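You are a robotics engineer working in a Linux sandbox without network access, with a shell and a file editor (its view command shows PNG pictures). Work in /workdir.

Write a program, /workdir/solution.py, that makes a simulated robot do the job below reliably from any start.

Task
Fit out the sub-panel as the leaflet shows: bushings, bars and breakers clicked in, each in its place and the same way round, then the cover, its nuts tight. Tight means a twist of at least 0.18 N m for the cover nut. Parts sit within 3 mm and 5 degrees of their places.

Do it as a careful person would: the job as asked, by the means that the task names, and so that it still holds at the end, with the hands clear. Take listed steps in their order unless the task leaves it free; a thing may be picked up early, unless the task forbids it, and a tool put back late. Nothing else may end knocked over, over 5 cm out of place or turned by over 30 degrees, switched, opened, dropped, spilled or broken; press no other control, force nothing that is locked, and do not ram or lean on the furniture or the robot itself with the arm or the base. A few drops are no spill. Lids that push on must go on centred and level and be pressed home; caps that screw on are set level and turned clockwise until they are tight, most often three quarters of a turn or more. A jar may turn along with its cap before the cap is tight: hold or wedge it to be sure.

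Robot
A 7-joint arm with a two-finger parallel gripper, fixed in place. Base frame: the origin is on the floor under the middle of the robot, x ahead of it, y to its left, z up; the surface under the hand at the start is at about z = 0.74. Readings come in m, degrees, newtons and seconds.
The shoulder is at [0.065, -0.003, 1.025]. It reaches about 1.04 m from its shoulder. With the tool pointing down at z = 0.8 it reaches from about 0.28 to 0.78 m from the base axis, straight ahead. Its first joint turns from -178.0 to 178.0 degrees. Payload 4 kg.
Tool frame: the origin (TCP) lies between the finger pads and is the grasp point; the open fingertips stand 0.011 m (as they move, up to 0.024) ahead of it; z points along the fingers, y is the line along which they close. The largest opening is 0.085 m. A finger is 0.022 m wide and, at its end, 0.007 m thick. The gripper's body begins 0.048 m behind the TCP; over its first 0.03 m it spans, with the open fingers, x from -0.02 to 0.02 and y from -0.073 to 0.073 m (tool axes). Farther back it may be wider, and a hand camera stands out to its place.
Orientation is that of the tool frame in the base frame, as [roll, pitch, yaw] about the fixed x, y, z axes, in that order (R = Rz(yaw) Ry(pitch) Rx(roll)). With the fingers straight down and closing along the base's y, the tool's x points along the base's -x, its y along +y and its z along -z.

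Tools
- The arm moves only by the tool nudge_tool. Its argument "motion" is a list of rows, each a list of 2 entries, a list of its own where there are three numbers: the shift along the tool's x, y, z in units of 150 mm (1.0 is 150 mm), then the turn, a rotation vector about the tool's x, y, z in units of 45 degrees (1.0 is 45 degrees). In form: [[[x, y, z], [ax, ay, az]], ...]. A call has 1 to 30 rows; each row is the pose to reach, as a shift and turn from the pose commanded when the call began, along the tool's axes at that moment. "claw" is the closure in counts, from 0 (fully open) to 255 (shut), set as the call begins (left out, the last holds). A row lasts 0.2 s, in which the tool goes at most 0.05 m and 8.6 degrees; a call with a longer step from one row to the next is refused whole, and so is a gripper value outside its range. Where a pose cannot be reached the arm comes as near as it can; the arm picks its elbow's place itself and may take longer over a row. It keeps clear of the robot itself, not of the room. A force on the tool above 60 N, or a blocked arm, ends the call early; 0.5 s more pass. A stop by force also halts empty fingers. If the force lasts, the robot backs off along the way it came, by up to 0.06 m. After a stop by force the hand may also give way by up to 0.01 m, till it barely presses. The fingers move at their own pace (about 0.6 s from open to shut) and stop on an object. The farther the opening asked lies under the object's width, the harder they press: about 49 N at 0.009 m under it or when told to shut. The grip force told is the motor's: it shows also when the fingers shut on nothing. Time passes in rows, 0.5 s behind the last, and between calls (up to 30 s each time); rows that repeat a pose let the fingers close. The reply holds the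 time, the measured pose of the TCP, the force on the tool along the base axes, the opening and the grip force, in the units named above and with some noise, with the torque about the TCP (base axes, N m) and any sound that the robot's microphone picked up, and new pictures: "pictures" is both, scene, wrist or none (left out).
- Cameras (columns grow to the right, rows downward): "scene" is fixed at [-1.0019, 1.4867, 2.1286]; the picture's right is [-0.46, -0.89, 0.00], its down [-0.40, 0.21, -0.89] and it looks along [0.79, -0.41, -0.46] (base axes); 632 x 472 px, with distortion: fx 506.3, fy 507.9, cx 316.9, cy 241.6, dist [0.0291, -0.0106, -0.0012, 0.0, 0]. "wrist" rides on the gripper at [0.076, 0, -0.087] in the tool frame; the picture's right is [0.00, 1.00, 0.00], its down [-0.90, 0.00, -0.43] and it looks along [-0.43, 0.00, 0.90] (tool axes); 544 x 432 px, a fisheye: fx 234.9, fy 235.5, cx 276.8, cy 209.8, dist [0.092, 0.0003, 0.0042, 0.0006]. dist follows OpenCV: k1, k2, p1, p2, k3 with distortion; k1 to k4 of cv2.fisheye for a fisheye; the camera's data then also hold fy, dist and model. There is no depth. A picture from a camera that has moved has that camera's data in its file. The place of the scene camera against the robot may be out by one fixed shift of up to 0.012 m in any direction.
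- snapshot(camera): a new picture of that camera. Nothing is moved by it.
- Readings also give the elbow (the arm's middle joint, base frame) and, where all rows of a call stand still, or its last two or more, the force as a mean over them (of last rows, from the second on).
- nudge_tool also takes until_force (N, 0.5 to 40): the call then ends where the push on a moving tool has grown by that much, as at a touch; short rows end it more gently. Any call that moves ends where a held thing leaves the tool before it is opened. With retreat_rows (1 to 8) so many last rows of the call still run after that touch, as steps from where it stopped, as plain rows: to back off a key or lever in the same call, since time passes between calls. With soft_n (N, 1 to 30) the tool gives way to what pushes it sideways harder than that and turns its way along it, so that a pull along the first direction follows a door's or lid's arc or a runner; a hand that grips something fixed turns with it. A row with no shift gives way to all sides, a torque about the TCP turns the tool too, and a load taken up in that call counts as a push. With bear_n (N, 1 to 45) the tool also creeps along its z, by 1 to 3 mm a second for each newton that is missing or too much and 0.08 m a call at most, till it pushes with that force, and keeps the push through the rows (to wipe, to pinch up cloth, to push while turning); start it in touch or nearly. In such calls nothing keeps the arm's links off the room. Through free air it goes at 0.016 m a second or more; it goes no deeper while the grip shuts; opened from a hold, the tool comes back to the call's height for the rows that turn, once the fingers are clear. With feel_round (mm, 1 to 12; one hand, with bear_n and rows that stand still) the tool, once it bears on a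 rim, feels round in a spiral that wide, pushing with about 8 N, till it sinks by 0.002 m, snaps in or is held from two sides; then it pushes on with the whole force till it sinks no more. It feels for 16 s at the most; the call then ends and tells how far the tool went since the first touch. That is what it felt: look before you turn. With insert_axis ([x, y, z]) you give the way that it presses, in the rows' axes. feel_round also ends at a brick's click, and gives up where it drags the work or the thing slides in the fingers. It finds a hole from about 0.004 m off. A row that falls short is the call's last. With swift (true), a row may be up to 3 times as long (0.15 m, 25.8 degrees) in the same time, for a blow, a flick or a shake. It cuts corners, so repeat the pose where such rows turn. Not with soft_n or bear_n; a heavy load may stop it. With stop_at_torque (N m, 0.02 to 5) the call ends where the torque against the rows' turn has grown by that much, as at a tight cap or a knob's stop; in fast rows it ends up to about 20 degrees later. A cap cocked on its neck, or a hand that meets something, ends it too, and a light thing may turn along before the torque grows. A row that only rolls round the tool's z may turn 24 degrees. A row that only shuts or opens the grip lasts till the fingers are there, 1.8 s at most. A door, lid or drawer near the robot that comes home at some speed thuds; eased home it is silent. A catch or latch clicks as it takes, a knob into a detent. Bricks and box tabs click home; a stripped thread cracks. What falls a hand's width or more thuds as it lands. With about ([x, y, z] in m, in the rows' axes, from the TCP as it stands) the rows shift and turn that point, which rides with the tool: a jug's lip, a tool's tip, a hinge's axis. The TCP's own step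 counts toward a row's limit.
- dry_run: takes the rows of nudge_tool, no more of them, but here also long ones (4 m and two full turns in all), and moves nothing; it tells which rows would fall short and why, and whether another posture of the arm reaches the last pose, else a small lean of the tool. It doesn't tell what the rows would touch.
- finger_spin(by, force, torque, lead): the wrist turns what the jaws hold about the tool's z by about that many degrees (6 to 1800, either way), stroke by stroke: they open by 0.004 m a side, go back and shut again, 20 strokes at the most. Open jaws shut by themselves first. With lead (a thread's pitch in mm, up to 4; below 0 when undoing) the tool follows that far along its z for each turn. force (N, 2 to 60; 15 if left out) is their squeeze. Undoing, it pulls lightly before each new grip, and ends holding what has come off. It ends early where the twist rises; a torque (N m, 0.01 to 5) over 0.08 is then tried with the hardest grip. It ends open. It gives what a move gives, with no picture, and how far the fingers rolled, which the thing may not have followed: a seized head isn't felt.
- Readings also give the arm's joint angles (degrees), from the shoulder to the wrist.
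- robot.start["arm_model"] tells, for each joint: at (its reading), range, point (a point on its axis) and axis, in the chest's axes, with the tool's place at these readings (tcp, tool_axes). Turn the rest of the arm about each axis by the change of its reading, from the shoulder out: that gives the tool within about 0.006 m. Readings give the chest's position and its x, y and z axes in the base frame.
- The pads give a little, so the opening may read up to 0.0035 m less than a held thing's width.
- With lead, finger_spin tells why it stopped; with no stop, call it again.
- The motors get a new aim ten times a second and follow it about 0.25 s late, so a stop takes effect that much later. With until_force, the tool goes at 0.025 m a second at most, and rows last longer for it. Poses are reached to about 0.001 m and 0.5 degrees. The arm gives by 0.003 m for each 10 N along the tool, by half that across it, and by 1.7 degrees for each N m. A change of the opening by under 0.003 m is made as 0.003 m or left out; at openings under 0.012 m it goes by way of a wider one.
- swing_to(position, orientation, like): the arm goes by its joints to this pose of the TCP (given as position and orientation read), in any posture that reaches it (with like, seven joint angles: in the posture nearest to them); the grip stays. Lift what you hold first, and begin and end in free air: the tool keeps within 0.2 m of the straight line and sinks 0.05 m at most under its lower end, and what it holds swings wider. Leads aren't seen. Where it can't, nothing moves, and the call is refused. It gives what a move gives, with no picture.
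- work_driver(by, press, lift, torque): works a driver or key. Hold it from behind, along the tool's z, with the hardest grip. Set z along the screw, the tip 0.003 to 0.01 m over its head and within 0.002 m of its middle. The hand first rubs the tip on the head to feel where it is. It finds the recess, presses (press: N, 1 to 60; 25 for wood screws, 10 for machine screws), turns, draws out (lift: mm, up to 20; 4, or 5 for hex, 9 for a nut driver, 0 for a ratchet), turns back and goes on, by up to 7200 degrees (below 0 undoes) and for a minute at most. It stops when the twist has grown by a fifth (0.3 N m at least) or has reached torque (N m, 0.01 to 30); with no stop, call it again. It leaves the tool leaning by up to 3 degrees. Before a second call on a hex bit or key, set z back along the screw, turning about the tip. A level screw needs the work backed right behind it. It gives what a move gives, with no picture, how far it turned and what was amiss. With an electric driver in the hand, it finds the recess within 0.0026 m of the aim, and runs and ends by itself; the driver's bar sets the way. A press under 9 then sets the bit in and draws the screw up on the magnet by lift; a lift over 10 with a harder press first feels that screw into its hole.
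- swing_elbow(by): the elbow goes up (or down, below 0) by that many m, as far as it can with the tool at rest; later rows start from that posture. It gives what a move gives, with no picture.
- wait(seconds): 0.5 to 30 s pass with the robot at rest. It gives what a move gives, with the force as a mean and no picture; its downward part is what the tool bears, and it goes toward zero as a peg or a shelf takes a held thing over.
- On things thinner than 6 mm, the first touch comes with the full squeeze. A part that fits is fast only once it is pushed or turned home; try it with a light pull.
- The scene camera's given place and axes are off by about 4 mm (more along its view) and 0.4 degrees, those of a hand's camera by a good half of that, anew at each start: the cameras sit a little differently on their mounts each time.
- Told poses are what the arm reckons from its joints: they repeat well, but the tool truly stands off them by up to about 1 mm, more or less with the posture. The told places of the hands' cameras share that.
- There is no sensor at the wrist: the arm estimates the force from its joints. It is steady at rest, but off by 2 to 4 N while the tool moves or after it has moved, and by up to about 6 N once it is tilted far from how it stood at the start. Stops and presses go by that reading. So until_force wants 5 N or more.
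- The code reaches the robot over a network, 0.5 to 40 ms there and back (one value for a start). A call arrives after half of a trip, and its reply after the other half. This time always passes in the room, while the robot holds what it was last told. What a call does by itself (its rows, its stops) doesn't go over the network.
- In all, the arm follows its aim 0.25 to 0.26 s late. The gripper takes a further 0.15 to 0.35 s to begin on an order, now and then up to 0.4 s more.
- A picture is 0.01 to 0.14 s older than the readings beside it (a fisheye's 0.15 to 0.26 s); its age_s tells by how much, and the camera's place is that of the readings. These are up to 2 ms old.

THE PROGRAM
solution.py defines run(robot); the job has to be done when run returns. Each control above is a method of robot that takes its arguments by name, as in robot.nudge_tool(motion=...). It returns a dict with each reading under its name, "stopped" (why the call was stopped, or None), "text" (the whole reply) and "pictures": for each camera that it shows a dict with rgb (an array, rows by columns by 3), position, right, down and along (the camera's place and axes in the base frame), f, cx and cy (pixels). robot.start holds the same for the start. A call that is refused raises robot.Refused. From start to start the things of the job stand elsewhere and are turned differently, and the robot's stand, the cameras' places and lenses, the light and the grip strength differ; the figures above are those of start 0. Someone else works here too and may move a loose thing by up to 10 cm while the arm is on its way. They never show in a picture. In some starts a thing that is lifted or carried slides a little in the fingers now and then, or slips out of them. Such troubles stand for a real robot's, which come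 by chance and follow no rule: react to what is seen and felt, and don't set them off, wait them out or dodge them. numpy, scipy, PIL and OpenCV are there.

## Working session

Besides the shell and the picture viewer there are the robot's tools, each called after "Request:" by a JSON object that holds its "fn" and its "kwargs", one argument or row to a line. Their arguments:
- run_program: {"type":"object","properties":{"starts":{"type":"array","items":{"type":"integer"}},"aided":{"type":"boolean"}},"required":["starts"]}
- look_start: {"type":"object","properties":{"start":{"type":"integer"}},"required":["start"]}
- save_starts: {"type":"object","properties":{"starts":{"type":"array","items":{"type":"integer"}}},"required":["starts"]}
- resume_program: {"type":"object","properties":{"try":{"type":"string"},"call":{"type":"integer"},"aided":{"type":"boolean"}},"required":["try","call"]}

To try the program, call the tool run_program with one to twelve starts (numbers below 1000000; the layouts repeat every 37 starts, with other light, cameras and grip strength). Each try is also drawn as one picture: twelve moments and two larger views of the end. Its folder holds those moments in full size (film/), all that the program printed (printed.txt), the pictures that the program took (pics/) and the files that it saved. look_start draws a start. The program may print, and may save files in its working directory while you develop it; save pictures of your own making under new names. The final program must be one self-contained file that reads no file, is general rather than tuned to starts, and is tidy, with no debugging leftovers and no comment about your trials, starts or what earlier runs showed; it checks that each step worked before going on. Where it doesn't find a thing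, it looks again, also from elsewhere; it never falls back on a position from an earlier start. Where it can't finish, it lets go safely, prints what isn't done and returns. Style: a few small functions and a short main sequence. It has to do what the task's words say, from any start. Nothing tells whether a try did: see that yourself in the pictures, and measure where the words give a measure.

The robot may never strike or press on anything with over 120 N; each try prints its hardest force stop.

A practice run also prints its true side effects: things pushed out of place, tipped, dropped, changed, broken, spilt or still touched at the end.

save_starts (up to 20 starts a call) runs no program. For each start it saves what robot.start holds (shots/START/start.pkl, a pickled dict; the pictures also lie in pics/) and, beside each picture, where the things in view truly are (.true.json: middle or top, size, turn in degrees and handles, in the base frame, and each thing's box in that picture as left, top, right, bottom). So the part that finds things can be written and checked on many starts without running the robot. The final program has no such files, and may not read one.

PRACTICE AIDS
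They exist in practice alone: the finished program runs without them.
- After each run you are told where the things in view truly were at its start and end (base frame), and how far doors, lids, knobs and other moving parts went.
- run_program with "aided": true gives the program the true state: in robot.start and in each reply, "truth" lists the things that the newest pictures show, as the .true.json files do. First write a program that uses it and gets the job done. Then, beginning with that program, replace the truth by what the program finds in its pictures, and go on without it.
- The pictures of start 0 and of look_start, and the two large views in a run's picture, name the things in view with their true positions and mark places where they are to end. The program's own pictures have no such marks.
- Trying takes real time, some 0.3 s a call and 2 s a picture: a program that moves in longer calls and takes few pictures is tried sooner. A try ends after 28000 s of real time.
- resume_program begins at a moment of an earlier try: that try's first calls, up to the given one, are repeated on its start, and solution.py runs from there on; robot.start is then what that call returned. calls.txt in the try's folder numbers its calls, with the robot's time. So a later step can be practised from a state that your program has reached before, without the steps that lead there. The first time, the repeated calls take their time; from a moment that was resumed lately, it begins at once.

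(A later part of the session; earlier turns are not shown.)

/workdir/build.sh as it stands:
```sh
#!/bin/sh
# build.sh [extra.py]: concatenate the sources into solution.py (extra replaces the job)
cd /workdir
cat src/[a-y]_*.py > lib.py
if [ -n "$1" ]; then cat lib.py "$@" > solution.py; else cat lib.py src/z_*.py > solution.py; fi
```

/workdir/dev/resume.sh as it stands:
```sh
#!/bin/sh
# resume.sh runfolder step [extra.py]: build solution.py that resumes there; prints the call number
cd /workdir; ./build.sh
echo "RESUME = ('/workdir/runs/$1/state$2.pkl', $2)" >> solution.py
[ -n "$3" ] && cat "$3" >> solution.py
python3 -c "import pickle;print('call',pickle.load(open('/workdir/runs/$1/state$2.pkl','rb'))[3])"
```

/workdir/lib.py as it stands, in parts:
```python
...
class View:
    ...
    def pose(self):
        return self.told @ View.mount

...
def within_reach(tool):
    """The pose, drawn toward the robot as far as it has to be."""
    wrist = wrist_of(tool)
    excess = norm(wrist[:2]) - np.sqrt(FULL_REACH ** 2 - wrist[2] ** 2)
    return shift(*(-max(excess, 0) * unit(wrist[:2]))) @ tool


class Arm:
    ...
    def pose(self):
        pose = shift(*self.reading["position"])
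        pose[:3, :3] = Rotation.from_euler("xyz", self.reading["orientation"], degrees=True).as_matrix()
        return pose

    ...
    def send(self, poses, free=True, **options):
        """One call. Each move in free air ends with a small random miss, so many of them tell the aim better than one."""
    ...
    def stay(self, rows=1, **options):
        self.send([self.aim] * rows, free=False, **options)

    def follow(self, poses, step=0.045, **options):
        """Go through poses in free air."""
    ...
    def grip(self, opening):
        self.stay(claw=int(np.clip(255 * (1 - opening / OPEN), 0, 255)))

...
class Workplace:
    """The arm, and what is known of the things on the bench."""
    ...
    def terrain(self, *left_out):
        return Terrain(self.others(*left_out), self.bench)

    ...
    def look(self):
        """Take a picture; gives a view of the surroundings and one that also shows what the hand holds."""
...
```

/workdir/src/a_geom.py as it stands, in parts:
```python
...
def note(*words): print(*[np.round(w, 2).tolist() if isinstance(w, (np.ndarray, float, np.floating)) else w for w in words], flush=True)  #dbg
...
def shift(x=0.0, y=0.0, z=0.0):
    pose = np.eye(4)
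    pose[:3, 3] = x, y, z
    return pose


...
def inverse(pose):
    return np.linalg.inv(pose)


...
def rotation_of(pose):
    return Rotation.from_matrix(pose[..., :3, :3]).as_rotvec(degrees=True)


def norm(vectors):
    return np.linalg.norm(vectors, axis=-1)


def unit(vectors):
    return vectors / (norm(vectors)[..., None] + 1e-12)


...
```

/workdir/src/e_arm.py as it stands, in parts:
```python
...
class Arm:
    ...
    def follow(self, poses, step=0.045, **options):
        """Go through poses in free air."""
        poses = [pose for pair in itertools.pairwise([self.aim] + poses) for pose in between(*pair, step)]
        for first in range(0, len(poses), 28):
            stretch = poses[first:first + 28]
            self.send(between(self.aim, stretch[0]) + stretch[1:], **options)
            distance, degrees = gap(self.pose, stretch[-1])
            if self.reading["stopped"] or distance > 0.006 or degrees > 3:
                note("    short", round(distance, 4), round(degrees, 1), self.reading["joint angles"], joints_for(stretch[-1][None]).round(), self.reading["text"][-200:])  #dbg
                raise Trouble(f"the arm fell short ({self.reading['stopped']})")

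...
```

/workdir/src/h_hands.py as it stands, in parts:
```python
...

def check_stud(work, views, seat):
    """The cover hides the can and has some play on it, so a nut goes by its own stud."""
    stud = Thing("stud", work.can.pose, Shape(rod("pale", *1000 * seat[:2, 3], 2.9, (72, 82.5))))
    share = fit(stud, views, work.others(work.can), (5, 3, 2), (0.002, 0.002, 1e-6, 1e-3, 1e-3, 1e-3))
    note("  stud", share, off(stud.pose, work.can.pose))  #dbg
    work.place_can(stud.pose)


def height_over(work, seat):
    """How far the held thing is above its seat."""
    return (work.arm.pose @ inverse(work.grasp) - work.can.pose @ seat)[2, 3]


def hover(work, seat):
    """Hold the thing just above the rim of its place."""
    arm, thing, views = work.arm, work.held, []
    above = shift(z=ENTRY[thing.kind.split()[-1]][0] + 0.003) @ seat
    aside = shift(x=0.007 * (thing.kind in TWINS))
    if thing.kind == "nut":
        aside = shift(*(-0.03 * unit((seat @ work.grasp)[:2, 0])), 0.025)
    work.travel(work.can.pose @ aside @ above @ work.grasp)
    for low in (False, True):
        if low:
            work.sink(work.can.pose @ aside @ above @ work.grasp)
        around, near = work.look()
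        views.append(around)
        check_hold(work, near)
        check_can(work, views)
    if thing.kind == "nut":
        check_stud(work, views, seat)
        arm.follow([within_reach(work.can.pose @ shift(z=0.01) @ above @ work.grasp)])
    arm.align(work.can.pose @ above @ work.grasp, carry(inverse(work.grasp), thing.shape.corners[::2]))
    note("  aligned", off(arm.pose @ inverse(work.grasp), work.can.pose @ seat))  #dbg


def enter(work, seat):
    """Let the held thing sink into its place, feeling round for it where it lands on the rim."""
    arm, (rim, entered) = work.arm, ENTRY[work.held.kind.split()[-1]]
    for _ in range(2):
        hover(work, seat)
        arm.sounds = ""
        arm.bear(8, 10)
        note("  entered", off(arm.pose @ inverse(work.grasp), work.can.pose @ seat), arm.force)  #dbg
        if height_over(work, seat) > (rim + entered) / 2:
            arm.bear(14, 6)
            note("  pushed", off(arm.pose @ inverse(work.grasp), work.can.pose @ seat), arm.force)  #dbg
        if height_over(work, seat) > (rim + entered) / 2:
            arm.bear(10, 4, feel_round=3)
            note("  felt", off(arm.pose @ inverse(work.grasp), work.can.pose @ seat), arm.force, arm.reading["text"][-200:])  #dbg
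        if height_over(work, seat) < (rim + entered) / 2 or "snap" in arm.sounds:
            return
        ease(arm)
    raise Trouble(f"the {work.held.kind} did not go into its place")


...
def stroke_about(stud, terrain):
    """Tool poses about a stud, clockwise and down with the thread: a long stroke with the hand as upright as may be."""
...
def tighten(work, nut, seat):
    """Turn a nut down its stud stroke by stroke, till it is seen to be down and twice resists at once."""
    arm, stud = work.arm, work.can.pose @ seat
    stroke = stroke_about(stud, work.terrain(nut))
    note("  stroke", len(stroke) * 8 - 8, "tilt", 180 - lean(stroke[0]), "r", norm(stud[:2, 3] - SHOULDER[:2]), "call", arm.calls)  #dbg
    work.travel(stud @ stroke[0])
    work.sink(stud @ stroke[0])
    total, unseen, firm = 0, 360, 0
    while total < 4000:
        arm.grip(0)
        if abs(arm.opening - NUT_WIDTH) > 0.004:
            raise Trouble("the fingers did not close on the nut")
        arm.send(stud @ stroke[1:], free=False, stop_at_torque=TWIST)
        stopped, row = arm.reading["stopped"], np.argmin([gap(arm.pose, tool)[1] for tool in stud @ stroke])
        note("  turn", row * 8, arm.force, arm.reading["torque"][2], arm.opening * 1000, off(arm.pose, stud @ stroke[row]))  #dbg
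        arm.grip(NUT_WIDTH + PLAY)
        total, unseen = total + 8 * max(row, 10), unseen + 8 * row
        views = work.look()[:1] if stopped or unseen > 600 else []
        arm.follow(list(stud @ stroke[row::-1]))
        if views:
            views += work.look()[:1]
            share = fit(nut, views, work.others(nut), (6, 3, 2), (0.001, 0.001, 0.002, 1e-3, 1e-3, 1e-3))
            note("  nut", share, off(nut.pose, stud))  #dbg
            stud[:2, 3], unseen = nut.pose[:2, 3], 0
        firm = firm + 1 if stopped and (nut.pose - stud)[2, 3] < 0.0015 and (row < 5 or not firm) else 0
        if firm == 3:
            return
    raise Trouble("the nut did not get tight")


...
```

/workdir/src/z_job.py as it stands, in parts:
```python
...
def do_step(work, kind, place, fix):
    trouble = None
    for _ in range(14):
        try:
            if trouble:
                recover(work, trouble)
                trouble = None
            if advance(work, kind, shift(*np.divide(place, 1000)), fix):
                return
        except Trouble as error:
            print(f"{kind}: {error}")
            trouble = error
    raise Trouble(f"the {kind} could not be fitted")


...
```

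Request:
{"fn": "run_program", "kwargs": {
  "starts": [3,1,5,8]
}}

```text
start 3: the program ran to its end; ended at 2186 s after 1079 calls; force stops 0; side effects: sub nut0 is still touched; picture: runs/017_start3/film.png
truly, at the start (base frame, m): sub-panel can middle [0.52, 0.471, 0.781], turned -38.0 degrees; panel cover middle [0.225, 0.709, 0.767], turned -146.0 degrees; double breaker middle [0.644, 0.216, 0.787], turned -45.0 degrees; lighting breaker middle [0.77, 0.37, 0.756], turned 22.0 degrees; cover nut middle [0.057, 0.636, 0.75], turned 150.0 degrees; arc fault breaker middle [0.662, 0.349, 0.787], turned -45.0 degrees; outlet breaker middle [0.8, 0.109, 0.78], turned -35.0 degrees; lighting breaker middle [0.59, 0.27, 0.787], turned -45.0 degrees; cable bushing middle [0.648, 0.076, 0.764], turned -45.0 degrees; outlet breaker middle [0.699, 0.313, 0.787], turned -45.0 degrees; arc fault breaker middle [0.865, 0.308, 0.752], turned -171.0 degrees; ground bar middle [0.695, 0.125, 0.756], turned -45.0 degrees; neutral bar middle [0.734, 0.164, 0.756], turned -45.0 degrees; cable bushing middle [0.535, 0.189, 0.764], turned -45.0 degrees; cable bushing middle [0.592, 0.132, 0.764], turned -45.0 degrees; cover nut middle [0.189, 0.519, 0.753], turned -46.0 degrees
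truly, at the end (base frame, m): sub-panel can middle [0.458, 0.419, 0.781], turned -55.0 degrees; panel cover middle [0.457, 0.419, 0.821], turned -55.0 degrees; double breaker middle [0.414, 0.481, 0.793], turned -55.0 degrees; lighting breaker middle [0.48, 0.388, 0.793], turned -55.0 degrees; cover nut middle [0.596, 0.384, 0.819], turned 135.0 degrees; arc fault breaker middle [0.45, 0.429, 0.793], turned -55.0 degrees; outlet breaker middle [0.494, 0.367, 0.793], turned -55.0 degrees; lighting breaker middle [0.436, 0.45, 0.793], turned -55.0 degrees; outlet breaker middle [0.465, 0.408, 0.793], turned -55.0 degrees; arc fault breaker middle [0.509, 0.346, 0.793], turned -55.0 degrees; cover nut middle [0.32, 0.453, 0.819], turned -146.0 degrees; cover nut middle [0.472, 0.561, 0.819], turned -108.0 degrees; cover nut middle [0.444, 0.277, 0.819], turned 135.0 degrees; breaker board middle [0.668, 0.209, 0.748], turned -45.0 degrees; sub-panel leaflet middle [0.725, 0.684, 0.873], turned -51.0 degrees; panel cover board middle [0.252, 0.622, 0.749], turned -46.0 degrees
, 69.7, 18.8, 23.6, -13.5, 89.0, 2.6] [[39.0, 68.0, 0.0, 22.0, 4.0, 90.0, -1.0]] chest position: [0.0001, -0.0, 1.0248]
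chest axes: [[1.0, 0.0, 0.0], [0.0, 1.0, 0.0], [0.0, 0.0, 1.0]]
stops so far: 7
stopped in row 3: the arm was blocked; the commanded pose is now the measured one
nut: the arm fell short (stopped in row 3: the arm was blocked; the commanded pose is now the measured one)
    ! 1072  stopped in row 3: the arm was blocked; the commanded pose is now the m [-1.1, 0.4, 2.0]
    short 0.03 2.0 [41.6, 70.0, 18.5, 23.0, -13.1, 91.2, 2.1] [[39.0, 68.0, 0.0, 22.0, 4.0, 92.0, -1.0]] chest position: [0.0001, -0.0, 1.0248]
chest axes: [[1.0, 0.0, 0.0], [0.0, 1.0, 0.0], [0.0, 0.0, 1.0]]
stops so far: 8
stopped in row 3: the arm was blocked; the commanded pose is now the measured one
nut: the arm fell short (stopped in row 3: the arm was blocked; the commanded pose is now the measured one)
    ! 1074  stopped in row 3: the arm was blocked; the commanded pose is now the m [-0.2, -1.2, 2.3]
    short 0.03 2.1 [41.3, 70.0, 18.2, 23.1, -12.6, 93.0, 1.7] [[39.0, 68.0, 0.0, 22.0, 4.0, 94.0, -2.0]] chest position: [0.0001, -0.0, 1.0248]
chest axes: [[1.0, 0.0, 0.0], [0.0, 1.0, 0.0], [0.0, 0.0, 1.0]]
stops so far: 9
stopped in row 3: the arm was blocked; the commanded pose is now the measured one
nut: the arm fell short (stopped in row 3: the arm was blocked; the commanded pose is now the measured one)
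    ! 1076  stopped in row 3: the arm was blocked; the commanded pose is now the m [-2.4, 0.1, 1.2]
    short 0.03 2.0 [41.1, 70.0, 17.9, 23.3, -12.1, 94.7, 1.4] [[38.0, 68.0, 0.0, 22.0, 4.0, 96.0, -2.0]] hest position: [0.0001, -0.0, 1.0248]
chest axes: [[1.0, 0.0, 0.0], [0.0, 1.0, 0.0], [0.0, 0.0, 1.0]]
stops so far: 10
stopped in row 3: the arm was blocked; the commanded pose is now the measured one
nut: the arm fell short (stopped in row 3: the arm was blocked; the commanded pose is now the measured one)
    ! 1078  stopped in row 3: the arm was blocked; the commanded pose is now the m [-1.7, 0.7, 1.6]
    short 0.03 2.1 [40.8, 70.2, 17.7, 23.1, -11.6, 96.7, 1.1] [[38.0, 68.0, 0.0, 22.0, 4.0, 98.0, -2.0]] hest position: [0.0001, -0.0, 1.0248]
chest axes: [[1.0, 0.0, 0.0], [0.0, 1.0, 0.0], [0.0, 0.0, 1.0]]
stops so far: 11
stopped in row 3: the arm was blocked; the commanded pose is now the measured one
nut: the arm fell short (stopped in row 3: the arm was blocked; the commanded pose is now the measured one)
Stopped: the nut could not be fitted. Not done: nut.

start 1: the program ran to its end; ended at 2374 s after 1113 calls; force stops 0; side effects: none; picture: runs/017_start1/film.png
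truly, at the start (base frame, m): sub-panel can middle [0.608, 0.07, 0.781], turned -80.0 degrees; panel cover middle [0.557, 0.466, 0.769], turned 32.0 degrees; double breaker middle [0.508, -0.203, 0.787], turned -90.0 degrees; lighting breaker middle [0.617, -0.299, 0.787], turned -137.0 degrees; cover nut middle [0.395, 0.458, 0.753], turned -80.0 degrees; arc fault breaker middle [0.615, -0.121, 0.787], turned -90.0 degrees; outlet breaker middle [0.634, -0.395, 0.756], turned -90.0 degrees; lighting breaker middle [0.508, -0.127, 0.787], turned -90.0 degrees; cable bushing middle [0.412, -0.305, 0.764], turned -90.0 degrees; outlet breaker middle [0.615, -0.173, 0.787], turned -90.0 degrees; arc fault breaker middle [0.71, -0.232, 0.756], turned 0.0 degrees; ground bar middle [0.48, -0.303, 0.756], turned -90.0 degrees; neutral bar middle [0.436, -0.238, 0.752], turned 67.0 degrees; cable bushing middle [0.529, -0.394, 0.753], turned 129.0 degrees; cable bushing middle [0.388, -0.251, 0.759], turned -8.0 degrees; cover nut middle [0.413, 0.352, 0.753], turned -135.0 degrees
truly, at the end (base frame, m): sub-panel can middle [0.608, 0.07, 0.781], turned -80.0 degrees; panel cover middle [0.608, 0.07, 0.821], turned -80.0 degrees; double breaker middle [0.595, 0.145, 0.793], turned -80.0 degrees; lighting breaker middle [0.614, 0.033, 0.793], turned -80.0 degrees; cover nut middle [0.535, -0.052, 0.819], turned 0.0 degrees; arc fault breaker middle [0.606, 0.083, 0.793], turned -80.0 degrees; outlet breaker middle [0.619, 0.007, 0.793], turned -80.0 degrees; lighting breaker middle [0.601, 0.108, 0.793], turned -81.0 degrees; outlet breaker middle [0.61, 0.058, 0.793], turned -80.0 degrees; arc fault breaker middle [0.623, -0.018, 0.793], turned -80.0 degrees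; cover nut middle [0.681, 0.192, 0.819], turned -45.0 degrees; cover nut middle [0.718, -0.02, 0.819], turned 134.0 degrees; cover nut middle [0.498, 0.161, 0.819], turned -8.0 degrees; sub-panel leaflet middle [0.884, 0.126, 0.873], turned -98.0 degrees; breaker board middle [0.52, -0.225, 0.748], turned -90.0 degrees
ut [396.22, 142.17, 747.42] lean 0.0 True share 0.7 gain 0.53
  inspected [ 0.1  0.1 -1. ] [ 0.2 -0.1  0.1]
 move nut call 1016 t 2154.2 cost 0.0 True w 26.0 tilt 0.0 0.0 9.5 [718.56, -21.16, 840.84]
    elbow [18.3, 40.1, -24.0, 89.4, 18.8, 79.1, -51.1] [21.5, 39.2, -18.6, 89.5, 16.0, 78.3, -48.3] [32.98, 37.53, 0.0, 90.03, 6.52, 76.44, -38.7] [-0.1 -0.3 -0.2] [ 0.2 -0.1 -0.1]
  hover 0.66 [-0.5  0.  -0. ] [ 0. -0. -0.]
  grip 25.7 26.0 [-0.6 -0.4  0.2] [-0.1  0.   0. ]
    elbow [-7.3, 27.4, -40.9, 115.3, 24.7, 46.1, 20.4] [11.0, 22.5, -15.5, 116.0, 8.7, 42.6, 36.7] [23.03, 21.42, 0.0, 116.44, 0.0, 42.14, 45.37] [-0.1  0.4  0.2] [ 0. -0.  0.]
  hold 0.47 0.57 [0.9 0.1 0.6] [-0.   5.9  0. ]
  can 0.58 [-0.7 -0.3 -1.6] [0.  0.1 0. ]
  hold 0.47 0.55 [-0.5 -0.1  1.4] [-0.   1.1  0. ]
  can 0.57 [-0.1 -0.2 -0. ] [-0.1 -0.   0. ]
  stud 0.55 [ 0.4  1.1 -0. ] [-0. -0. -0.]
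  aligned [-0.3 -0.  14.7] [-0.  -0.  -0.4]
  entered [-0.5 -0.2  7. ] [-0.   0.1 -0.4] [-2.43, -1.79, 5.99]
  stroke 232 tilt 0.0 r 0.66 call 1039
  turn 232 [-0.4, -3.2, 1.6] -0.14 25.7 [-0.1  0.3 -0.2] [ 0.1  0.  -0.2]
  turn 232 [1.2, -1.6, 3.1] -0.02 25.7 [0.1 0.2 0.9] [ 0.1  0.1 -0.2]
  nut 0.36 [ 0.3 -0.3  5. ] [-0.   0.1 -0.4]
  turn 232 [1.1, -0.4, 3.5] 0.04 25.4 [-0.3  0.3  0.5] [0.2 0.1 0. ]
  turn 232 [0.3, 0.6, 2.0] -0.1 25.7 [-0.   0.6  0.5] [0.2 0.2 0. ]
  turn 232 [1.4, 0.6, 0.1] -0.03 26.1 [-0.   0.8  0.3] [ 0.3  0.1 -0.3]
  nut 0.35 [-0.1 -0.1  3. ] [-0.   0.1 -0.4]
  turn 232 [-0.6, 1.1, 3.2] -0.07 25.7 [0.  0.6 0.6] [ 0.1 -0.3 -0.3]
  turn 232 [-1.5, -1.1, 3.0] -0.08 25.4 [-0.3  0.3  0.9] [ 0.  -0.1 -0.4]
  turn 232 [1.3, 1.0, 1.2] -0.13 26.1 [0.  0.7 0. ] [ 0.3 -0.  -0.3]
  nut 0.33 [-0.   0.3  1.4] [-0.   0.1 -0.4]
  turn 232 [-0.4, -1.4, 3.7] -0.04 26.1 [0.3 0.4 0.9] [ 0.2  0.2 -0.2]
    ! 1095  stopped in row 11: the torque grew by the amount asked; the commanded  [1.3, -1.9, -0.1]
  turn 80 [1.3, -1.9, -0.1] -0.39 25.4 [-0.5  0.1  0.4] [ 0.3 -0.1 -1.1]
  nut 0.47 [-0.2 -0.3  0.2] [-0.   0.1 -0.4]
    ! 1101  stopped in row 2: the torque grew by the amount asked; the commanded p [0.4, -2.2, 0.2]
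  turn 8 [0.4, -2.2, 0.2] -0.19 25.7 [-0.3  0.   0.1] [ 0.1 -0.   2.3]
  nut 0.42 [-0.  -0.2 -0. ] [-0.   0.1 -0.4]
    ! 1107  stopped in row 2: the torque grew by the amount asked; the commanded p [-0.9, -0.9, 1.0]
  turn 0 [-0.9, -0.9, 1.0] -0.36 25.4 [-0.2  0.1  0.1] [ 0.1  0.3 -2.9]
  nut 0.35 [-0.1 -0.2 -0.4] [-0.   0.1 -0.4]
  accept 0.39 522.99
DONE call 1113 t 2373.7

start 5: the program ran to its end; ended at 830 s after 370 calls; force stops 0; side effects: none; picture: runs/017_start5/film.png
truly, at the start (base frame, m): sub-panel can middle [0.451, 0.463, 0.781], turned -43.0 degrees; panel cover middle [0.201, 0.697, 0.769], turned 156.0 degrees; double breaker middle [0.573, 0.216, 0.787], turned -45.0 degrees; lighting breaker middle [0.665, 0.276, 0.787], turned -45.0 degrees; cover nut middle [0.029, 0.606, 0.753], turned -39.0 degrees; arc fault breaker middle [0.591, 0.349, 0.787], turned -45.0 degrees; outlet breaker middle [0.793, 0.173, 0.78], turned 129.0 degrees; lighting breaker middle [0.52, 0.27, 0.787], turned -45.0 degrees; cable bushing middle [0.55, 0.094, 0.759], turned 109.0 degrees; outlet breaker middle [0.628, 0.313, 0.787], turned -45.0 degrees; arc fault breaker middle [0.776, 0.325, 0.752], turned 37.0 degrees; ground bar middle [0.617, 0.111, 0.752], turned -54.0 degrees; neutral bar middle [0.663, 0.164, 0.756], turned -45.0 degrees; cable bushing middle [0.433, 0.186, 0.76], turned -140.0 degrees; cable bushing middle [0.53, 0.16, 0.759], turned 73.0 degrees; cover nut middle [0.122, 0.531, 0.753], turned -39.0 degrees
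truly, at the end (base frame, m): sub-panel can middle [0.451, 0.463, 0.781], turned -43.0 degrees; panel cover middle [0.201, 0.697, 0.769], turned 156.0 degrees; double breaker middle [0.267, 0.356, 0.78], turned 0.0 degrees; lighting breaker middle [0.665, 0.276, 0.787], turned -45.0 degrees; cover nut middle [0.029, 0.606, 0.753], turned -39.0 degrees; arc fault breaker middle [0.591, 0.349, 0.787], turned -45.0 degrees; outlet breaker middle [0.793, 0.173, 0.78], turned 129.0 degrees; lighting breaker middle [0.52, 0.269, 0.787], turned -45.0 degrees; cable bushing middle [0.399, 0.406, 0.771], turned -160.0 degrees; outlet breaker middle [0.628, 0.313, 0.787], turned -45.0 degrees; arc fault breaker middle [0.776, 0.325, 0.752], turned 37.0 degrees; ground bar middle [0.617, 0.111, 0.752], turned -54.0 degrees; neutral bar middle [0.358, 0.28, 0.75], turned 0.0 degrees; cable bushing middle [0.355, 0.447, 0.771], turned -19.0 degrees; cable bushing middle [0.443, 0.366, 0.771], turned -163.0 degrees; cover nut middle [0.122, 0.531, 0.753], turned -39.0 degrees
bar: the ground bar cannot be taken
    elbow [38.7, 59.3, 20.1, 55.0, 15.3, 84.4, 60.8] [33.4, 58.6, 6.7, 54.6, 25.6, 86.5, 55.0] [30.85, 58.66, 0.0, 54.45, 30.62, 87.97, 52.28] [-0.3  0.2  0.5] [0.1 0.1 0. ]
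  found ground bar [616.62, 109.13, 752.1] lean 90.0 True share 0.48 gain 0.55
  inspected [-0.   0.   0.1] [-0.  -0.  -0.1]
 move ground bar call 328 t 754.0 cost inf True w 12.0 tilt 90.0 90.0 4.5 [0.0, 0.0, 0.0]
ground bar: the ground bar cannot be taken
  found ground bar [616.59, 109.18, 751.98] lean 90.0 True share 0.43 gain 0.46
  inspected [-0.1  0.1 -0.1] [0.  0.  0.3]
 move ground bar call 334 t 764.5 cost inf True w 12.0 tilt 90.0 90.0 4.5 [0.0, 0.0, 0.0]
ground bar: the ground bar cannot be taken
  found ground bar [616.57, 109.06, 752.2] lean 90.0 True share 0.46 gain 0.53
  inspected [-0.  -0.1  0.2] [-0.  -0.  -0.1]
 move ground bar call 340 t 776.2 cost inf True w 12.0 tilt 90.0 90.0 4.5 [0.0, 0.0, 0.0]
ground bar: the ground bar cannot be taken
  found ground bar [616.83, 109.37, 752.0] lean 90.0 True share 0.4 gain 0.47
  inspected [ 0.3  0.3 -0.2] [0.  0.  0.1]
 move ground bar call 346 t 786.8 cost inf True w 12.0 tilt 90.0 90.0 4.5 [0.0, 0.0, 0.0]
ground bar: the ground bar cannot be taken
  found ground bar [616.55, 109.15, 752.18] lean 90.0 True share 0.47 gain 0.56
  inspected [-0.3 -0.2  0.2] [-0.   0.  -0.2]
 move ground bar call 352 t 797.2 cost inf True w 12.0 tilt 90.0 90.0 4.5 [0.0, 0.0, 0.0]
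ground bar: the ground bar cannot be taken
  found ground bar [617.07, 109.61, 751.21] lean 93.19 False share 0.41 gain 0.48
  inspected [ 0.6  0.3 -0.4] [ 3.1 -1.7 -0.7]
 move ground bar call 358 t 809.4 cost inf True w 12.0 tilt 90.0 90.0 4.5 [0.0, 0.0, 0.0]
ground bar: the ground bar cannot be taken
  found ground bar [616.54, 109.04, 752.16] lean 90.0 True share 0.46 gain 0.55
  inspected [-0.6 -0.5  0.4] [-3.1  1.7  0.7]
 move ground bar call 364 t 819.6 cost inf True w 12.0 tilt 90.0 90.0 4.5 [0.0, 0.0, 0.0]
ground bar: the ground bar cannot be taken
  found ground bar [616.62, 109.35, 752.08] lean 90.0 True share 0.43 gain 0.48
  inspected [ 0.1  0.3 -0.1] [0.  0.  0.1]
 move ground bar call 370 t 830.3 cost inf True w 12.0 tilt 90.0 90.0 4.5 [0.0, 0.0, 0.0]
ground bar: the ground bar cannot be taken
Stopped: the ground bar could not be fitted. Not done: ground bar, neutral bar, double breaker, lighting breaker, arc fault breaker, outlet breaker, lighting breaker, outlet breaker, arc fault breaker, cover, nut, nut, nut, nut.

start 8: the program ran to its end; ended at 748 s after 316 calls; force stops 0; side effects: none; picture: runs/017_start8/film.png
truly, at the start (base frame, m): sub-panel can middle [0.574, 0.119, 0.781], turned -99.0 degrees; panel cover middle [0.56, 0.521, 0.766], turned -153.0 degrees; double breaker middle [0.508, -0.153, 0.787], turned -90.0 degrees; lighting breaker middle [0.728, -0.2, 0.752], turned 173.0 degrees; cover nut middle [0.403, 0.505, 0.753], turned -90.0 degrees; arc fault breaker middle [0.615, -0.071, 0.787], turned -90.0 degrees; outlet breaker middle [0.576, -0.359, 0.752], turned 119.0 degrees; lighting breaker middle [0.406, -0.355, 0.752], turned 101.0 degrees; cable bushing middle [0.412, -0.255, 0.764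], turned -90.0 degrees; outlet breaker middle [0.615, -0.123, 0.787], turned -90.0 degrees; arc fault breaker middle [0.615, -0.227, 0.787], turned -90.0 degrees; ground bar middle [0.471, -0.227, 0.752], turned -57.0 degrees; neutral bar middle [0.535, -0.253, 0.756], turned -90.0 degrees; cable bushing middle [0.434, -0.128, 0.759], turned 154.0 degrees; cable bushing middle [0.412, -0.175, 0.764], turned -90.0 degrees; cover nut middle [0.403, 0.385, 0.753], turned -90.0 degrees
truly, at the end (base frame, m): sub-panel can middle [0.574, 0.119, 0.781], turned -99.0 degrees; panel cover middle [0.56, 0.521, 0.766], turned -153.0 degrees; double breaker middle [0.508, -0.153, 0.787], turned -90.0 degrees; lighting breaker middle [0.728, -0.2, 0.752], turned 173.0 degrees; arc fault breaker middle [0.615, -0.071, 0.787], turned -90.0 degrees; outlet breaker middle [0.576, -0.359, 0.752], turned 119.0 degrees; lighting breaker middle [0.406, -0.355, 0.752], turned 101.0 degrees; outlet breaker middle [0.615, -0.123, 0.787], turned -90.0 degrees; arc fault breaker middle [0.615, -0.227, 0.787], turned -90.0 degrees; ground bar middle [0.471, -0.227, 0.752], turned -57.0 degrees; neutral bar middle [0.535, -0.253, 0.756], turned -90.0 degrees; cable bushing middle [0.434, -0.128, 0.759], turned 154.0 degrees; cover nut middle [0.37, 0.578, 0.747], turned 47.0 degrees; breaker board middle [0.52, -0.175, 0.748], turned -90.0 degrees
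ouble breaker [506.8, -153.67, 785.26] lean 0.0 True share 0.45 gain 0.48
  inspected [-0.1  0.   0.1] [-0. -0. -0.]
  found ground bar [469.14, -228.13, 752.27] lean 90.0 True share 0.37 gain 0.38
  inspected [ 0.1 -0.   0. ] [-0.  0.  0.]
bushing: the bushing cannot be taken
  found bushing [432.58, -128.27, 759.21] lean 97.0 True share 0.49 gain 1.51
  inspected [ 0.1 -0.2  0.2] [ 0.7  1.5 -0. ]
 move bushing call 266 t 634.1 cost inf True w 23.4 tilt 90.0 90.0 4.5 [0.0, 0.0, 0.0]
  found double breaker [506.97, -153.69, 785.2] lean 0.0 True share 0.43 gain 0.49
  inspected [ 0.2 -0.  -0.1] [0. 0. 0.]
  found ground bar [469.18, -228.09, 752.3] lean 90.0 True share 0.38 gain 0.39
  inspected [0. 0. 0.] [-0.  -0.  -0.1]
bushing: the bushing cannot be taken
  found bushing [432.48, -128.23, 759.11] lean 97.0 True share 0.5 gain 1.51
  inspected [-0.1  0.1 -0.1] [-0.  -0.  -0.1]
 move bushing call 280 t 665.2 cost inf True w 23.4 tilt 90.0 90.0 4.5 [0.0, 0.0, 0.0]
  found double breaker [506.71, -153.76, 785.26] lean 0.0 True share 0.44 gain 0.49
  inspected [-0.3 -0.1  0.1] [-0.  -0.  -0.1]
  found ground bar [469.09, -228.07, 752.25] lean 90.0 True share 0.37 gain 0.38
  inspected [-0.1  0.  -0.1] [-0.   0.  -0.1]
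bushing: the bushing cannot be taken
  found bushing [432.59, -128.32, 759.27] lean 97.0 True share 0.49 gain 1.5
  inspected [ 0.2 -0.1  0.2] [-0.  -0.   0.2]
 move bushing call 294 t 696.6 cost inf True w 23.4 tilt 90.0 90.0 4.5 [0.0, 0.0, 0.0]
  found double breaker [506.89, -153.64, 785.25] lean 0.0 True share 0.44 gain 0.49
  inspected [ 0.2  0.1 -0. ] [ 0. -0.  0.]
  found ground bar [469.14, -228.0, 752.29] lean 90.0 True share 0.36 gain 0.37
  inspected [0.  0.1 0. ] [ 0. -0.  0.]
bushing: the bushing cannot be taken
  found bushing [432.46, -128.29, 759.07] lean 97.0 True share 0.5 gain 1.54
  inspected [-0.2  0.  -0.2] [ 0.   0.  -0.1]
 move bushing call 308 t 727.7 cost inf True w 23.4 tilt 90.0 90.0 4.5 [0.0, 0.0, 0.0]
  found double breaker [506.92, -153.92, 785.35] lean 0.0 True share 0.44 gain 0.47
  inspected [ 0.  -0.3  0.1] [-0.   0.  -0.2]
  found ground bar [469.01, -227.99, 752.29] lean 90.0 True share 0.37 gain 0.38
  inspected [-0.1  0.  -0. ] [0. 0. 0.]
bushing: the bushing cannot be taken
Stopped: the bushing could not be fitted. Not done: bushing, ground bar, neutral bar, double breaker, lighting breaker, arc fault breaker, outlet breaker, lighting breaker, outlet breaker, arc fault breaker, cover, nut, nut, nut, nut.
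```

```bash
cd /workdir && sed -i 's|^def note(\*words): print(\(.*\), flush=True)  #dbg|def note(*words): print(\1, file=open("log.txt", "a"))  #dbg|' src/a_geom.py && grep -n "def note" src/a_geom.py && python3 - <<'EOF'
s=open('/workdir/src/z_job.py').read()
s=s.replace('''            print(f"{kind}: {error}")
''','''            note(f"TROUBLE {kind}: {error}")  #dbg
''')
open('/workdir/src/z_job.py','w').write(s)
s=open('/workdir/src/e_arm.py').read()
s=s.replace(', self.reading["text"][-200:])  #dbg',')  #dbg')
open('/workdir/src/e_arm.py','w').write(s)
EOF
awk '/^STEP 12/,0' runs/017_start3/printed.txt | grep -v "elbow\|chest\|stops so far\|^stopped" | cut -c1-150 | awk '/^STEP 1[3456]/{n=0} {n++; if ($1!="turn" || n%3==0) print}' | head -190
```

```text
30:def note(*words): print(*[np.round(w, 2).tolist() if isinstance(w, (np.ndarray, float, np.floating)) else w for w in words], file=open("log.txt", "a"))  #dbg
STEP 12 call 528 t 1046.0
  found cover [225.79, 709.53, 767.04] lean 2.26 False share 0.66 gain 0.64
  inspected [-0.2 -0.1 -0.7] [ 0.1  0.  -0.1]
 move cover call 533 t 1056.2 cost 1.96 True w 9.6 tilt 12.79 15.0 9.5 [497.02, 432.69, 840.24]
  hover 0.62 [-0.  -0.5  0.6] [-0.1 -0.1  0.2]
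  grip 10.0 9.6 [-0.6 -0.4 -0.2] [-0.   0.2 -0.2]
  hold 0.47 0.49 [-0.9  0.4  0.4] [0.4 0.  0.2]
  can 0.33 [-0.5 -0.6 -0.2] [-0.3  0.2  0. ]
  hold 0.53 0.53 [ 0.2  0.  -0.1] [ 0.1  0.  -0. ]
  can 0.37 [ 0.5 -0.2 -0.7] [ 0.  -0.  -0.2]
  aligned [-0.   0.3 16. ] [-0.1 -0.   0. ]
  entered [-0.1  0.2  1. ] [ 0.  -0.1 -0. ] [-0.8, -0.55, -1.69]
  accept 0.22 29535.3
STEP 13 call 555 t 1097.5
  found nut [189.39, 519.31, 753.12] lean 0.0 True share 0.8 gain 0.59
  inspected [ 0.7 -0.1  0. ] [-0.  0. -0.]
 move nut call 560 t 1107.2 cost 0.0 True w 26.0 tilt 0.0 0.0 9.5 [378.48, 463.76, 840.84]
  hover 0.57 [ 0.   0.2 -0. ] [-0.  0.  0.]
  grip 25.6 26.0 [ 0.1 -0.2  0. ] [ 0.2 -0.1  0.2]
  hold 0.58 0.66 [ 1.7  0.3 -0.2] [-0.   5.9  0. ]
  can 0.6 [ 0.1 -0.1  0.6] [ 0.2 -0.   0.1]
  hold 0.6 0.64 [0.3 0.3 0.4] [ 0.   1.2 -0. ]
  can 0.59 [-0.1  0.1 -0.1] [ 0.1  0.  -0. ]
  stud 0.49 [-1.2  1.8 -0. ] [0. 0. 0.]
  aligned [ 0.2 -0.1 13.8] [-0.1 -0.1  0.1]
  entered [ 0.3  0.1 10.7] [-0.1 -0.2 -0. ] [-1.64, -2.67, 6.33]
  pushed [ 0.4  0.3 10.7] [-0.1 -0.2 -0. ] [-2.96, -4.58, 13.14]
    ! 579  stopped in row 4: it sank and bears again, or is held from two sides;  [-1.0, -0.7, 2.0]
  felt [ 1.2 -2.7  5.5] [ 0.4 -0.3 -0.2] [-1.38, -1.93, 9.19]  [0.0001, -0.0, 1.0248]
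  stroke 232 tilt 0.0 r 0.56 call 581
  turn 232 [1.2, -8.3, 1.8] 0.09 25.2 [ 0.8 -4.  -0.5] [-0.3  0.  -0.3]
  nut 0.45 [ 0.8 -1.8  4.5] [ 0.4 -0.3 -0.2]
  turn 232 [-1.5, -6.2, 3.9] 0.17 25.6 [-0.2 -2.   0.4] [-0.4 -0.1 -0.3]
  nut 0.47 [0.  0.1 2.8] [ 0.4 -0.3 -0.2]
  turn 232 [0.4, -1.3, 0.6] 0.02 26.0 [-0.1 -0.4  0. ] [ 0.  -0.2  0.1]
  nut 0.43 [ 0.  -0.1  0.5] [ 0.4 -0.3 -0.2]
    ! 637  stopped in row 10: the torque grew by the amount asked; the commanded  [-2.4, -0.1, 0.0]
  nut 0.52 [ 0.  -0.1 -0.3] [ 0.4 -0.3 -0.2]
    ! 643  stopped in row 3: the torque grew by the amount asked; the commanded p [-1.2, -2.9, 2.6]
  nut 0.55 [-0.1  0.2  0. ] [ 0.4 -0.3 -0.2]
    ! 649  stopped in row 3: the torque grew by the amount asked; the commanded p [-2.7, -0.5, 1.0]
  nut 0.58 [0.1 0.1 0. ] [ 0.4 -0.3 -0.2]
  accept 0.47 521.28
STEP 14 call 655 t 1320.0
  found nut [147.65, 562.45, 753.16] lean 0.0 True share 0.72 gain 0.58
  inspected [ 0.6 -0.1 -0.1] [ 0.   0.  -0.1]
 move nut call 659 t 1327.6 cost 1.31 True w 26.0 tilt 15.0 15.0 9.5 [485.99, 611.83, 843.53]
  hover 0.58 [ 0.1 -0.   0. ] [-0.  0.  0.]
  grip 25.2 26.0 [-0.1 -0.2 -0.2] [-0.1  0.3 -0.2]
  hold 0.68 0.68 [ 0.2 -0.1 -1. ] [ 0.   0.9 -0. ]
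  can 0.56 [ 0.3 -1.9  0.3] [-0.1 -0.   0. ]
  hold 0.71 0.7 [ 0.4  0.3 -0.6] [ 0.   0.4 -0. ]
  can 0.55 [ 0.1  0.2 -0.2] [ 0.1 -0.1  0. ]
  stud 0.62 [-1.   0.2  0. ] [-0. -0. -0.]
  aligned [ 0.2 -0.1 13.7] [-0.3 -0.2  0.3]
  entered [ 1.1 -0.3  4.9] [-0.3 -0.3  0.2] [-1.15, -2.15, 4.81]
  stroke 120 tilt 15.0 r 0.75 call 677
  turn 120 [4.2, -0.4, -0.3] 0.18 25.6 [ 1.1  0.1 -0.2] [-0.2 -0.2 -0.5]
  nut 0.43 [ 0.9 -0.1  4.6] [-0.4 -0.3  0.2]
  turn 120 [2.0, -3.1, 0.7] 0.29 25.2 [-0.  -0.1  0.3] [-0.1  0.1  0.1]
  turn 120 [1.9, -1.3, 0.9] 0.2 25.2 [ 0.3 -0.3 -0.1] [-0.1 -0.2 -0.1]
  nut 0.43 [0.  0.1 2.7] [-0.4 -0.3  0.2]
  turn 120 [0.0, -1.1, 1.2] 0.19 25.2 [-0.1 -0.   0.5] [-0.4 -0.  -0.1]
  turn 120 [2.8, -0.1, 0.0] 0.13 25.2 [ 0.7 -0.1  0.2] [-0.3 -0.1 -0.3]
  nut 0.47 [0.1 0.1 0.6] [-0.4 -0.3  0.2]
  turn 120 [2.8, 0.0, 1.2] 0.18 25.2 [ 0.3 -0.   0. ] [-0.2 -0.  -0.4]
    ! 760  stopped in row 3: the torque grew by the amount asked; the commanded p [-0.8, -0.3, 0.1]
  nut 0.42 [ 0.1 -0.1 -0.6] [-0.4 -0.3  0.2]
    ! 766  stopped in row 3: the torque grew by the amount asked; the commanded p [-2.2, -0.7, 2.0]
  nut 0.42 [ 0.1 -0.2 -1.4] [-0.4 -0.3  0.2]
    ! 772  stopped in row 3: the torque grew by the amount asked; the commanded p [-2.4, -0.9, 2.2]
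  nut 0.43 [-0.1  0.3 -0.9] [-0.4 -0.3  0.2]
  accept 0.46 514.76
STEP 15 call 778 t 1561.8
  found nut [233.21, 457.27, 753.18] lean 0.0 True share 0.69 gain 0.63
  inspected [ 1.6 -0.  -0.2] [-0.  0. -0.]
 move nut call 784 t 1571.8 cost 0.73 True w 26.0 tilt 0.0 0.0 9.5 [547.77, 330.51, 840.84]
  hover 0.64 [ 0.1 -0.  -0. ] [ 0. -0. -0.]
  grip 26.0 26.0 [-0.1  0.5 -0.3] [-0.  -0.1  0.2]
  hold 0.28 0.54 [ 0.4 -0.2 -1.1] [-0.   5.3  0. ]
  can 0.49 [0.9 0.5 0.3] [-0.1  0.1 -0.2]
  hold 0.51 0.53 [ 0.3 -0.2 -0.2] [-0.   0.4  0. ]
  can 0.48 [ 0.1 -0.  -0. ] [ 0. -0.  0.]
  stud 0.57 [ 1.6 -0.1 -0. ] [0. 0. 0.]
  aligned [-0.   0.2 13.3] [-0.1  0.  -0. ]
  entered [ 0.1 -0.4  6.6] [-0.3  0.2  0. ] [-0.95, -0.91, 5.23]
  stroke 232 tilt 0.0 r 0.59 call 804
  turn 232 [-3.1, -3.9, 1.9] 0.1 25.6 [-0.4 -0.7 -0.1] [-0.2  0.1 -0.4]
  nut 0.38 [-0.1 -0.   4.5] [-0.2  0.2 -0. ]
  turn 232 [-2.8, -2.2, 3.3] 0.09 25.6 [-0.1 -0.4  0.5] [-0.2  0.1 -0.1]
  nut 0.39 [-0.1 -0.1  2.6] [-0.2  0.2 -0. ]
  turn 232 [-3.5, -3.4, 1.5] 0.12 26.0 [-0.1 -0.5  0.3] [-0.3  0.1 -0.1]
  nut 0.39 [-0.   0.1  0.7] [-0.2  0.2 -0. ]
    ! 861  stopped in row 11: the torque grew by the amount asked; the commanded  [-1.1, -1.4, 1.7]
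  nut 0.43 [ 0.3  0.  -0.3] [-0.2  0.2 -0. ]
    ! 867  stopped in row 3: the torque grew by the amount asked; the commanded p [-2.1, -1.0, 1.8]
  nut 0.4 [-0.1 -0.2 -0.6] [-0.2  0.2 -0. ]
    ! 873  stopped in row 2: the torque grew by the amount asked; the commanded p [-1.3, 0.4, 1.6]
  nut 0.4 [ 0.1 -0.2 -0.5] [-0.2  0.2 -0. ]
  accept 0.45 521.74
STEP 16 call 879 t 1793.9
  found nut [57.89, 636.63, 749.1] lean 31.91 False share 0.47 gain 0.23
  inspected [ 0.2 -1.3  0.2] [-7.6  2.9 -3.7]
 move nut call 885 t 1805.0 cost 6.96 False w 26.0 tilt 1.91 30.0 9.5 [330.25, 368.5, 770.15]
  hover 0.6 [-0.3 -1.4  0. ] [0. 0. 0.]
  grip 26.0 26.0 [1.2 1.  1.6] [ 0.3 -0.3 -0.1]
  hold 0.82 0.82 [ 0.  -0.2 -0.1] [-0.  -0.1 -0. ]
  put [ 0.2  0.4 -0.5] [0.  0.1 0.1] [-0.3, -1.0, 2.8]
  found nut [337.93, 361.92, 744.97] lean 4.47 False share 0.64 gain 0.45
  inspected [-0.5 -1.1 -2. ] [-4.3  1.4 -0.1]
 move nut call 904 t 1843.0 cost 6.34 False w 26.0 tilt 4.47 0.0 9.5 [338.0, 362.0, 771.91]
  hover 0.51 [-0.5  0.8  0. ] [-0. -0.  0.]
  grip 26.0 26.0 [-0.2  0.5  0.2] [-0.  -0.   0.3]
  hold 0.52 0.59 [ 1.4  0.2 -1.9] [ 0.  2. -0.]
  put [-0.2  0.4  0.2] [-0.   0.1  0.2] [-0.6, -1.3, 3.0]
  found nut [338.55, 362.23, 747.32] lean 0.0 True share 0.7 gain 0.54
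  inspected [ 0.8 -0.2 -0.4] [ 0.  -0.1 -0.3]
 move nut call 926 t 1890.0 cost 1.31 True w 26.0 tilt 15.0 15.0 9.5 [661.27, 472.66, 843.53]
  hover 0.41 [ 0.  -0.3  0. ] [-0. -0.  0.]
  grip 25.2 26.0 [ 0.  -0.4 -0.3] [-0.2 -0.2 -0. ]
  hold 0.39 0.4 [ 1.4 -0.1 -1.3] [ 0.   4.4 -0. ]
  can 0.47 [-1.4 -0.1  0.4] [-0.1  0.1  0.1]
  hold 0.41 0.41 [ 1.2 -0.  -1.4] [ 0.   3.7 -0. ]
  can 0.47 [-0.  -0.1  0.1] [-0.  0. -0.]
  stud 0.48 [-0.8  0.6 -0. ] [-0.  0. -0.]
  aligned [ 0.3 -0.1 14.9] [ 0.1 -0.2 -0.1]
  entered [ 0.8 -0.9  5.5] [ 0.2 -0.2 -0. ] [-2.62, -2.05, 5.71]
  stroke 120 tilt 25.0 r 0.77 call 949
  turn 120 [2.4, -2.3, 2.9] 0.13 25.6 [ 1.8 -1.   1.3] [ 0.2 -0.1 -0.1]
  nut 0.42 [ 0.6 -0.4  4.1] [ 0.2 -0.2 -0. ]
  turn 120 [3.6, -1.5, 1.2] 0.09 25.6 [ 0.6 -0.5  0.5] [ 0.2  0.1 -0.3]
  turn 120 [-0.6, -3.2, 2.1] 0.17 25.2 [ 0.4 -0.3  0.6] [-0.1  0.1 -0.3]
  nut 0.44 [0.3 0.1 2.4] [ 0.2 -0.2 -0. ]
  turn 120 [0.0, -2.0, 0.3] 0.14 25.2 [-0.3 -0.2 -0. ] [ 0.2 -0.1 -0.1]
  turn 120 [-1.3, -1.4, 1.8] -0.07 25.2 [-0.4 -0.5  0.4] [ 0.2  0.3 -0.1]
  nut 0.43 [-0.4  0.1  0.5] [ 0.2 -0.2 -0. ]
  turn 120 [0.4, -3.8, 2.1] 0.24 25.2 [ 0.6 -0.6  0.6] [ 0.1 -0.  -0.4]
    ! 1036  stopped in row 5: the torque grew by the amount asked; the commanded p [-1.5, -1.2, 1.5]
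  turn 32 [-1.5, -1.2, 1.5] -0.23 25.2 [ 1.1 -0.  -0.4] [ 0.4 -0.1  3.4]
  nut 0.35 [ 0.5 -0.9 -2.1] [ 0.2 -0.2 -0. ]
nut: a call was refused (row 1 steps farther than a row can; nothing moved)
  found nut [662.55, 477.68, 818.73] lean 5.56 False share 0.69 gain 0.36
  inspected [-0.4 -0.4  0.8] [-5.7  1.  -0. ]
 move nut call 1051 t 2144.0 cost 6.96 False w 26.0 tilt 11.96 15.0 9.5 [422.78, 288.0, 772.57]
  hover 0.61 [-0.   0.1  0. ] [ 0.  0. -0.]
  grip 25.2 26.0 [-0.2 -0.4 -0. ] [-0.2 -0.1  0.1]
    ! 1058  stopped in row 3: the arm was blocked; the commanded pose is now the m [-2.2, -0.2, 1.0]
nut: the arm fell short (stopped in row 3: the arm was blocked; the commanded pose is now the measured one)
    ! 1060  stopped in row 3: the arm was blocked; the commanded pose is now the m [0.3, 0.0, 3.0]
nut: the arm fell short (stopped in row 3: the arm was blocked; the commanded pose is now the measured one)
    ! 1062  stopped in row 3: the arm was blocked; the commanded pose is now the m [0.2, 0.9, 2.1]
nut: the arm fell short (stopped in row 3: the arm was blocked; the commanded pose is now the measured one)
    ! 1064  stopped in row 3: the arm was blocked; the commanded pose is now the m [-0.5, 1.1, 1.8]
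nut: the arm fell short (stopped in row 3: the arm was blocked; the commanded pose is now the measured one)
    ! 1066  stopped in row 3: the arm was blocked; the commanded pose is now the m [-0.3, 0.4, 2.0]
nut: the arm fell short (stopped in row 3: the arm was blocked; the commanded pose is now the measured one)
    ! 1068  stopped in row 3: the arm was blocked; the commanded pose is now the m [0.3, 0.0, 1.3]
nut: the arm fell short (stopped in row 3: the arm was blocked; the commanded pose is now the measured one)
    ! 1070  stopped in row 3: the arm was blocked; the commanded pose is now the m [-2.2, 0.0, 3.0]
nut: the arm fell short (stopped in row 3: the arm was blocked; the commanded pose is now the measured one)
    ! 1072  stopped in row 3: the arm was blocked; the commanded pose is now the m [-1.1, 0.4, 2.0]
nut: the arm fell short (stopped in row 3: the arm was blocked; the commanded pose is now the measured one)
    ! 1074  stopped in row 3: the arm was blocked; the commanded pose is now the m [-0.2, -1.2, 2.3]
nut: the arm fell short (stopped in row 3: the arm was blocked; the commanded pose is now the measured one)
    ! 1076  stopped in row 3: the arm was blocked; the commanded pose is now the m [-2.4, 0.1, 1.2]
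    short 0.03 2.0 [41.1, 70.0, 17.9, 23.3, -12.1, 94.7, 1.4] [[38.0, 68.0, 0.0, 22.0, 4.0, 96.0, -2.0]] hest position: [0.0001, -0.0, 1.0248]
nut: the arm fell short (stopped in row 3: the arm was blocked; the commanded pose is now the measured one)
    ! 1078  stopped in row 3: the arm was blocked; the commanded pose is now the m [-1.7, 0.7, 1.6]
    short 0.03 2.1 [40.8, 70.2, 17.7, 23.1, -11.6, 96.7, 1.1] [[38.0, 68.0, 0.0, 22.0, 4.0, 98.0, -2.0]] hest position: [0.0001, -0.0, 1.0248]
nut: the arm fell short (stopped in row 3: the arm was blocked; the commanded pose is now the measured one)
Stopped: the nut could not be fitted. Not done: nut.
```

```bash
cd /workdir && python3 - <<'EOF'
def sub(path, old, new):
    s=open(path).read()
    assert s.count(old)==1,(path,old,s.count(old))
    open(path,'w').write(s.replace(old,new))
s=open('src/h_hands.py').read()
a=s.index('def check_stud');b=s.index('def height_over')
open('src/h_hands.py','w').write(s[:a]+s[b:])
sub('src/h_hands.py','''    if thing.kind == "nut":
        aside = shift(*(-0.03 * unit((seat @ work.grasp)[:2, 0])), 0.025)
''','')
sub('src/h_hands.py','''    if thing.kind == "nut":
        check_stud(work, views, seat)
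        arm.follow([within_reach(work.can.pose @ shift(z=0.01) @ above @ work.grasp)])
''','')
sub('src/h_hands.py','''        arm.send(stud @ stroke[1:], free=False''','''        arm.send(stud @ stroke, free=False''')
sub('src/h_hands.py',''', arm.reading["text"][-200:])  #dbg''',''')  #dbg''')
EOF
cat > tmp/x1.py <<'EOF'
_tighten = tighten
_look = Workplace.look
STUD = [None]
def look2(self):
    r = _look(self)
    if STUD[0] is not None:
        L = [t for t in self.arm.reading.get("truth", []) if "nut" in t["name"] and norm(np.array(t["centre"][:2]) - STUD[0][:2, 3]) < .02]
        note("      truth", [{k: v for k, v in t.items() if k not in ("box", "size", "name")} for t in L])
    return r
Workplace.look = look2
def tighten(work, nut, seat):
    STUD[0] = work.can.pose @ seat
    _tighten(work, nut, seat)
    arm, stud = work.arm, work.can.pose @ seat
    stud[:2, 3] = nut.pose[:2, 3]
    stroke = stroke_about(stud, work.terrain(nut))
    for T in (.3, .3, .4, .5, .7, 1, 1.5, 2.5):
        arm.grip(0); arm.stay(3); t0 = arm.reading["torque"][2]
        arm.send(stud @ stroke[:8], free=False, stop_at_torque=T)
        note("extra", T, t0, arm.reading["torque"][2], rotation_of(arm.pose @ inverse(stud @ stroke[0]))[2], arm.reading["stopped"], arm.reading["grasp_force"], arm.sounds[-30:])
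        arm.grip(.0355); arm.follow([stud @ stroke[0]]); work.look()
    note(arm.reading["text"])
    arm.reading = arm.robot.finger_spin(by=200, torque=.3, lead=1); note(arm.reading["text"][-600:])
    raise SystemExit
EOF
dev/resume.sh 017_start1 16 tmp/x1.py
```

```text
call 988
```

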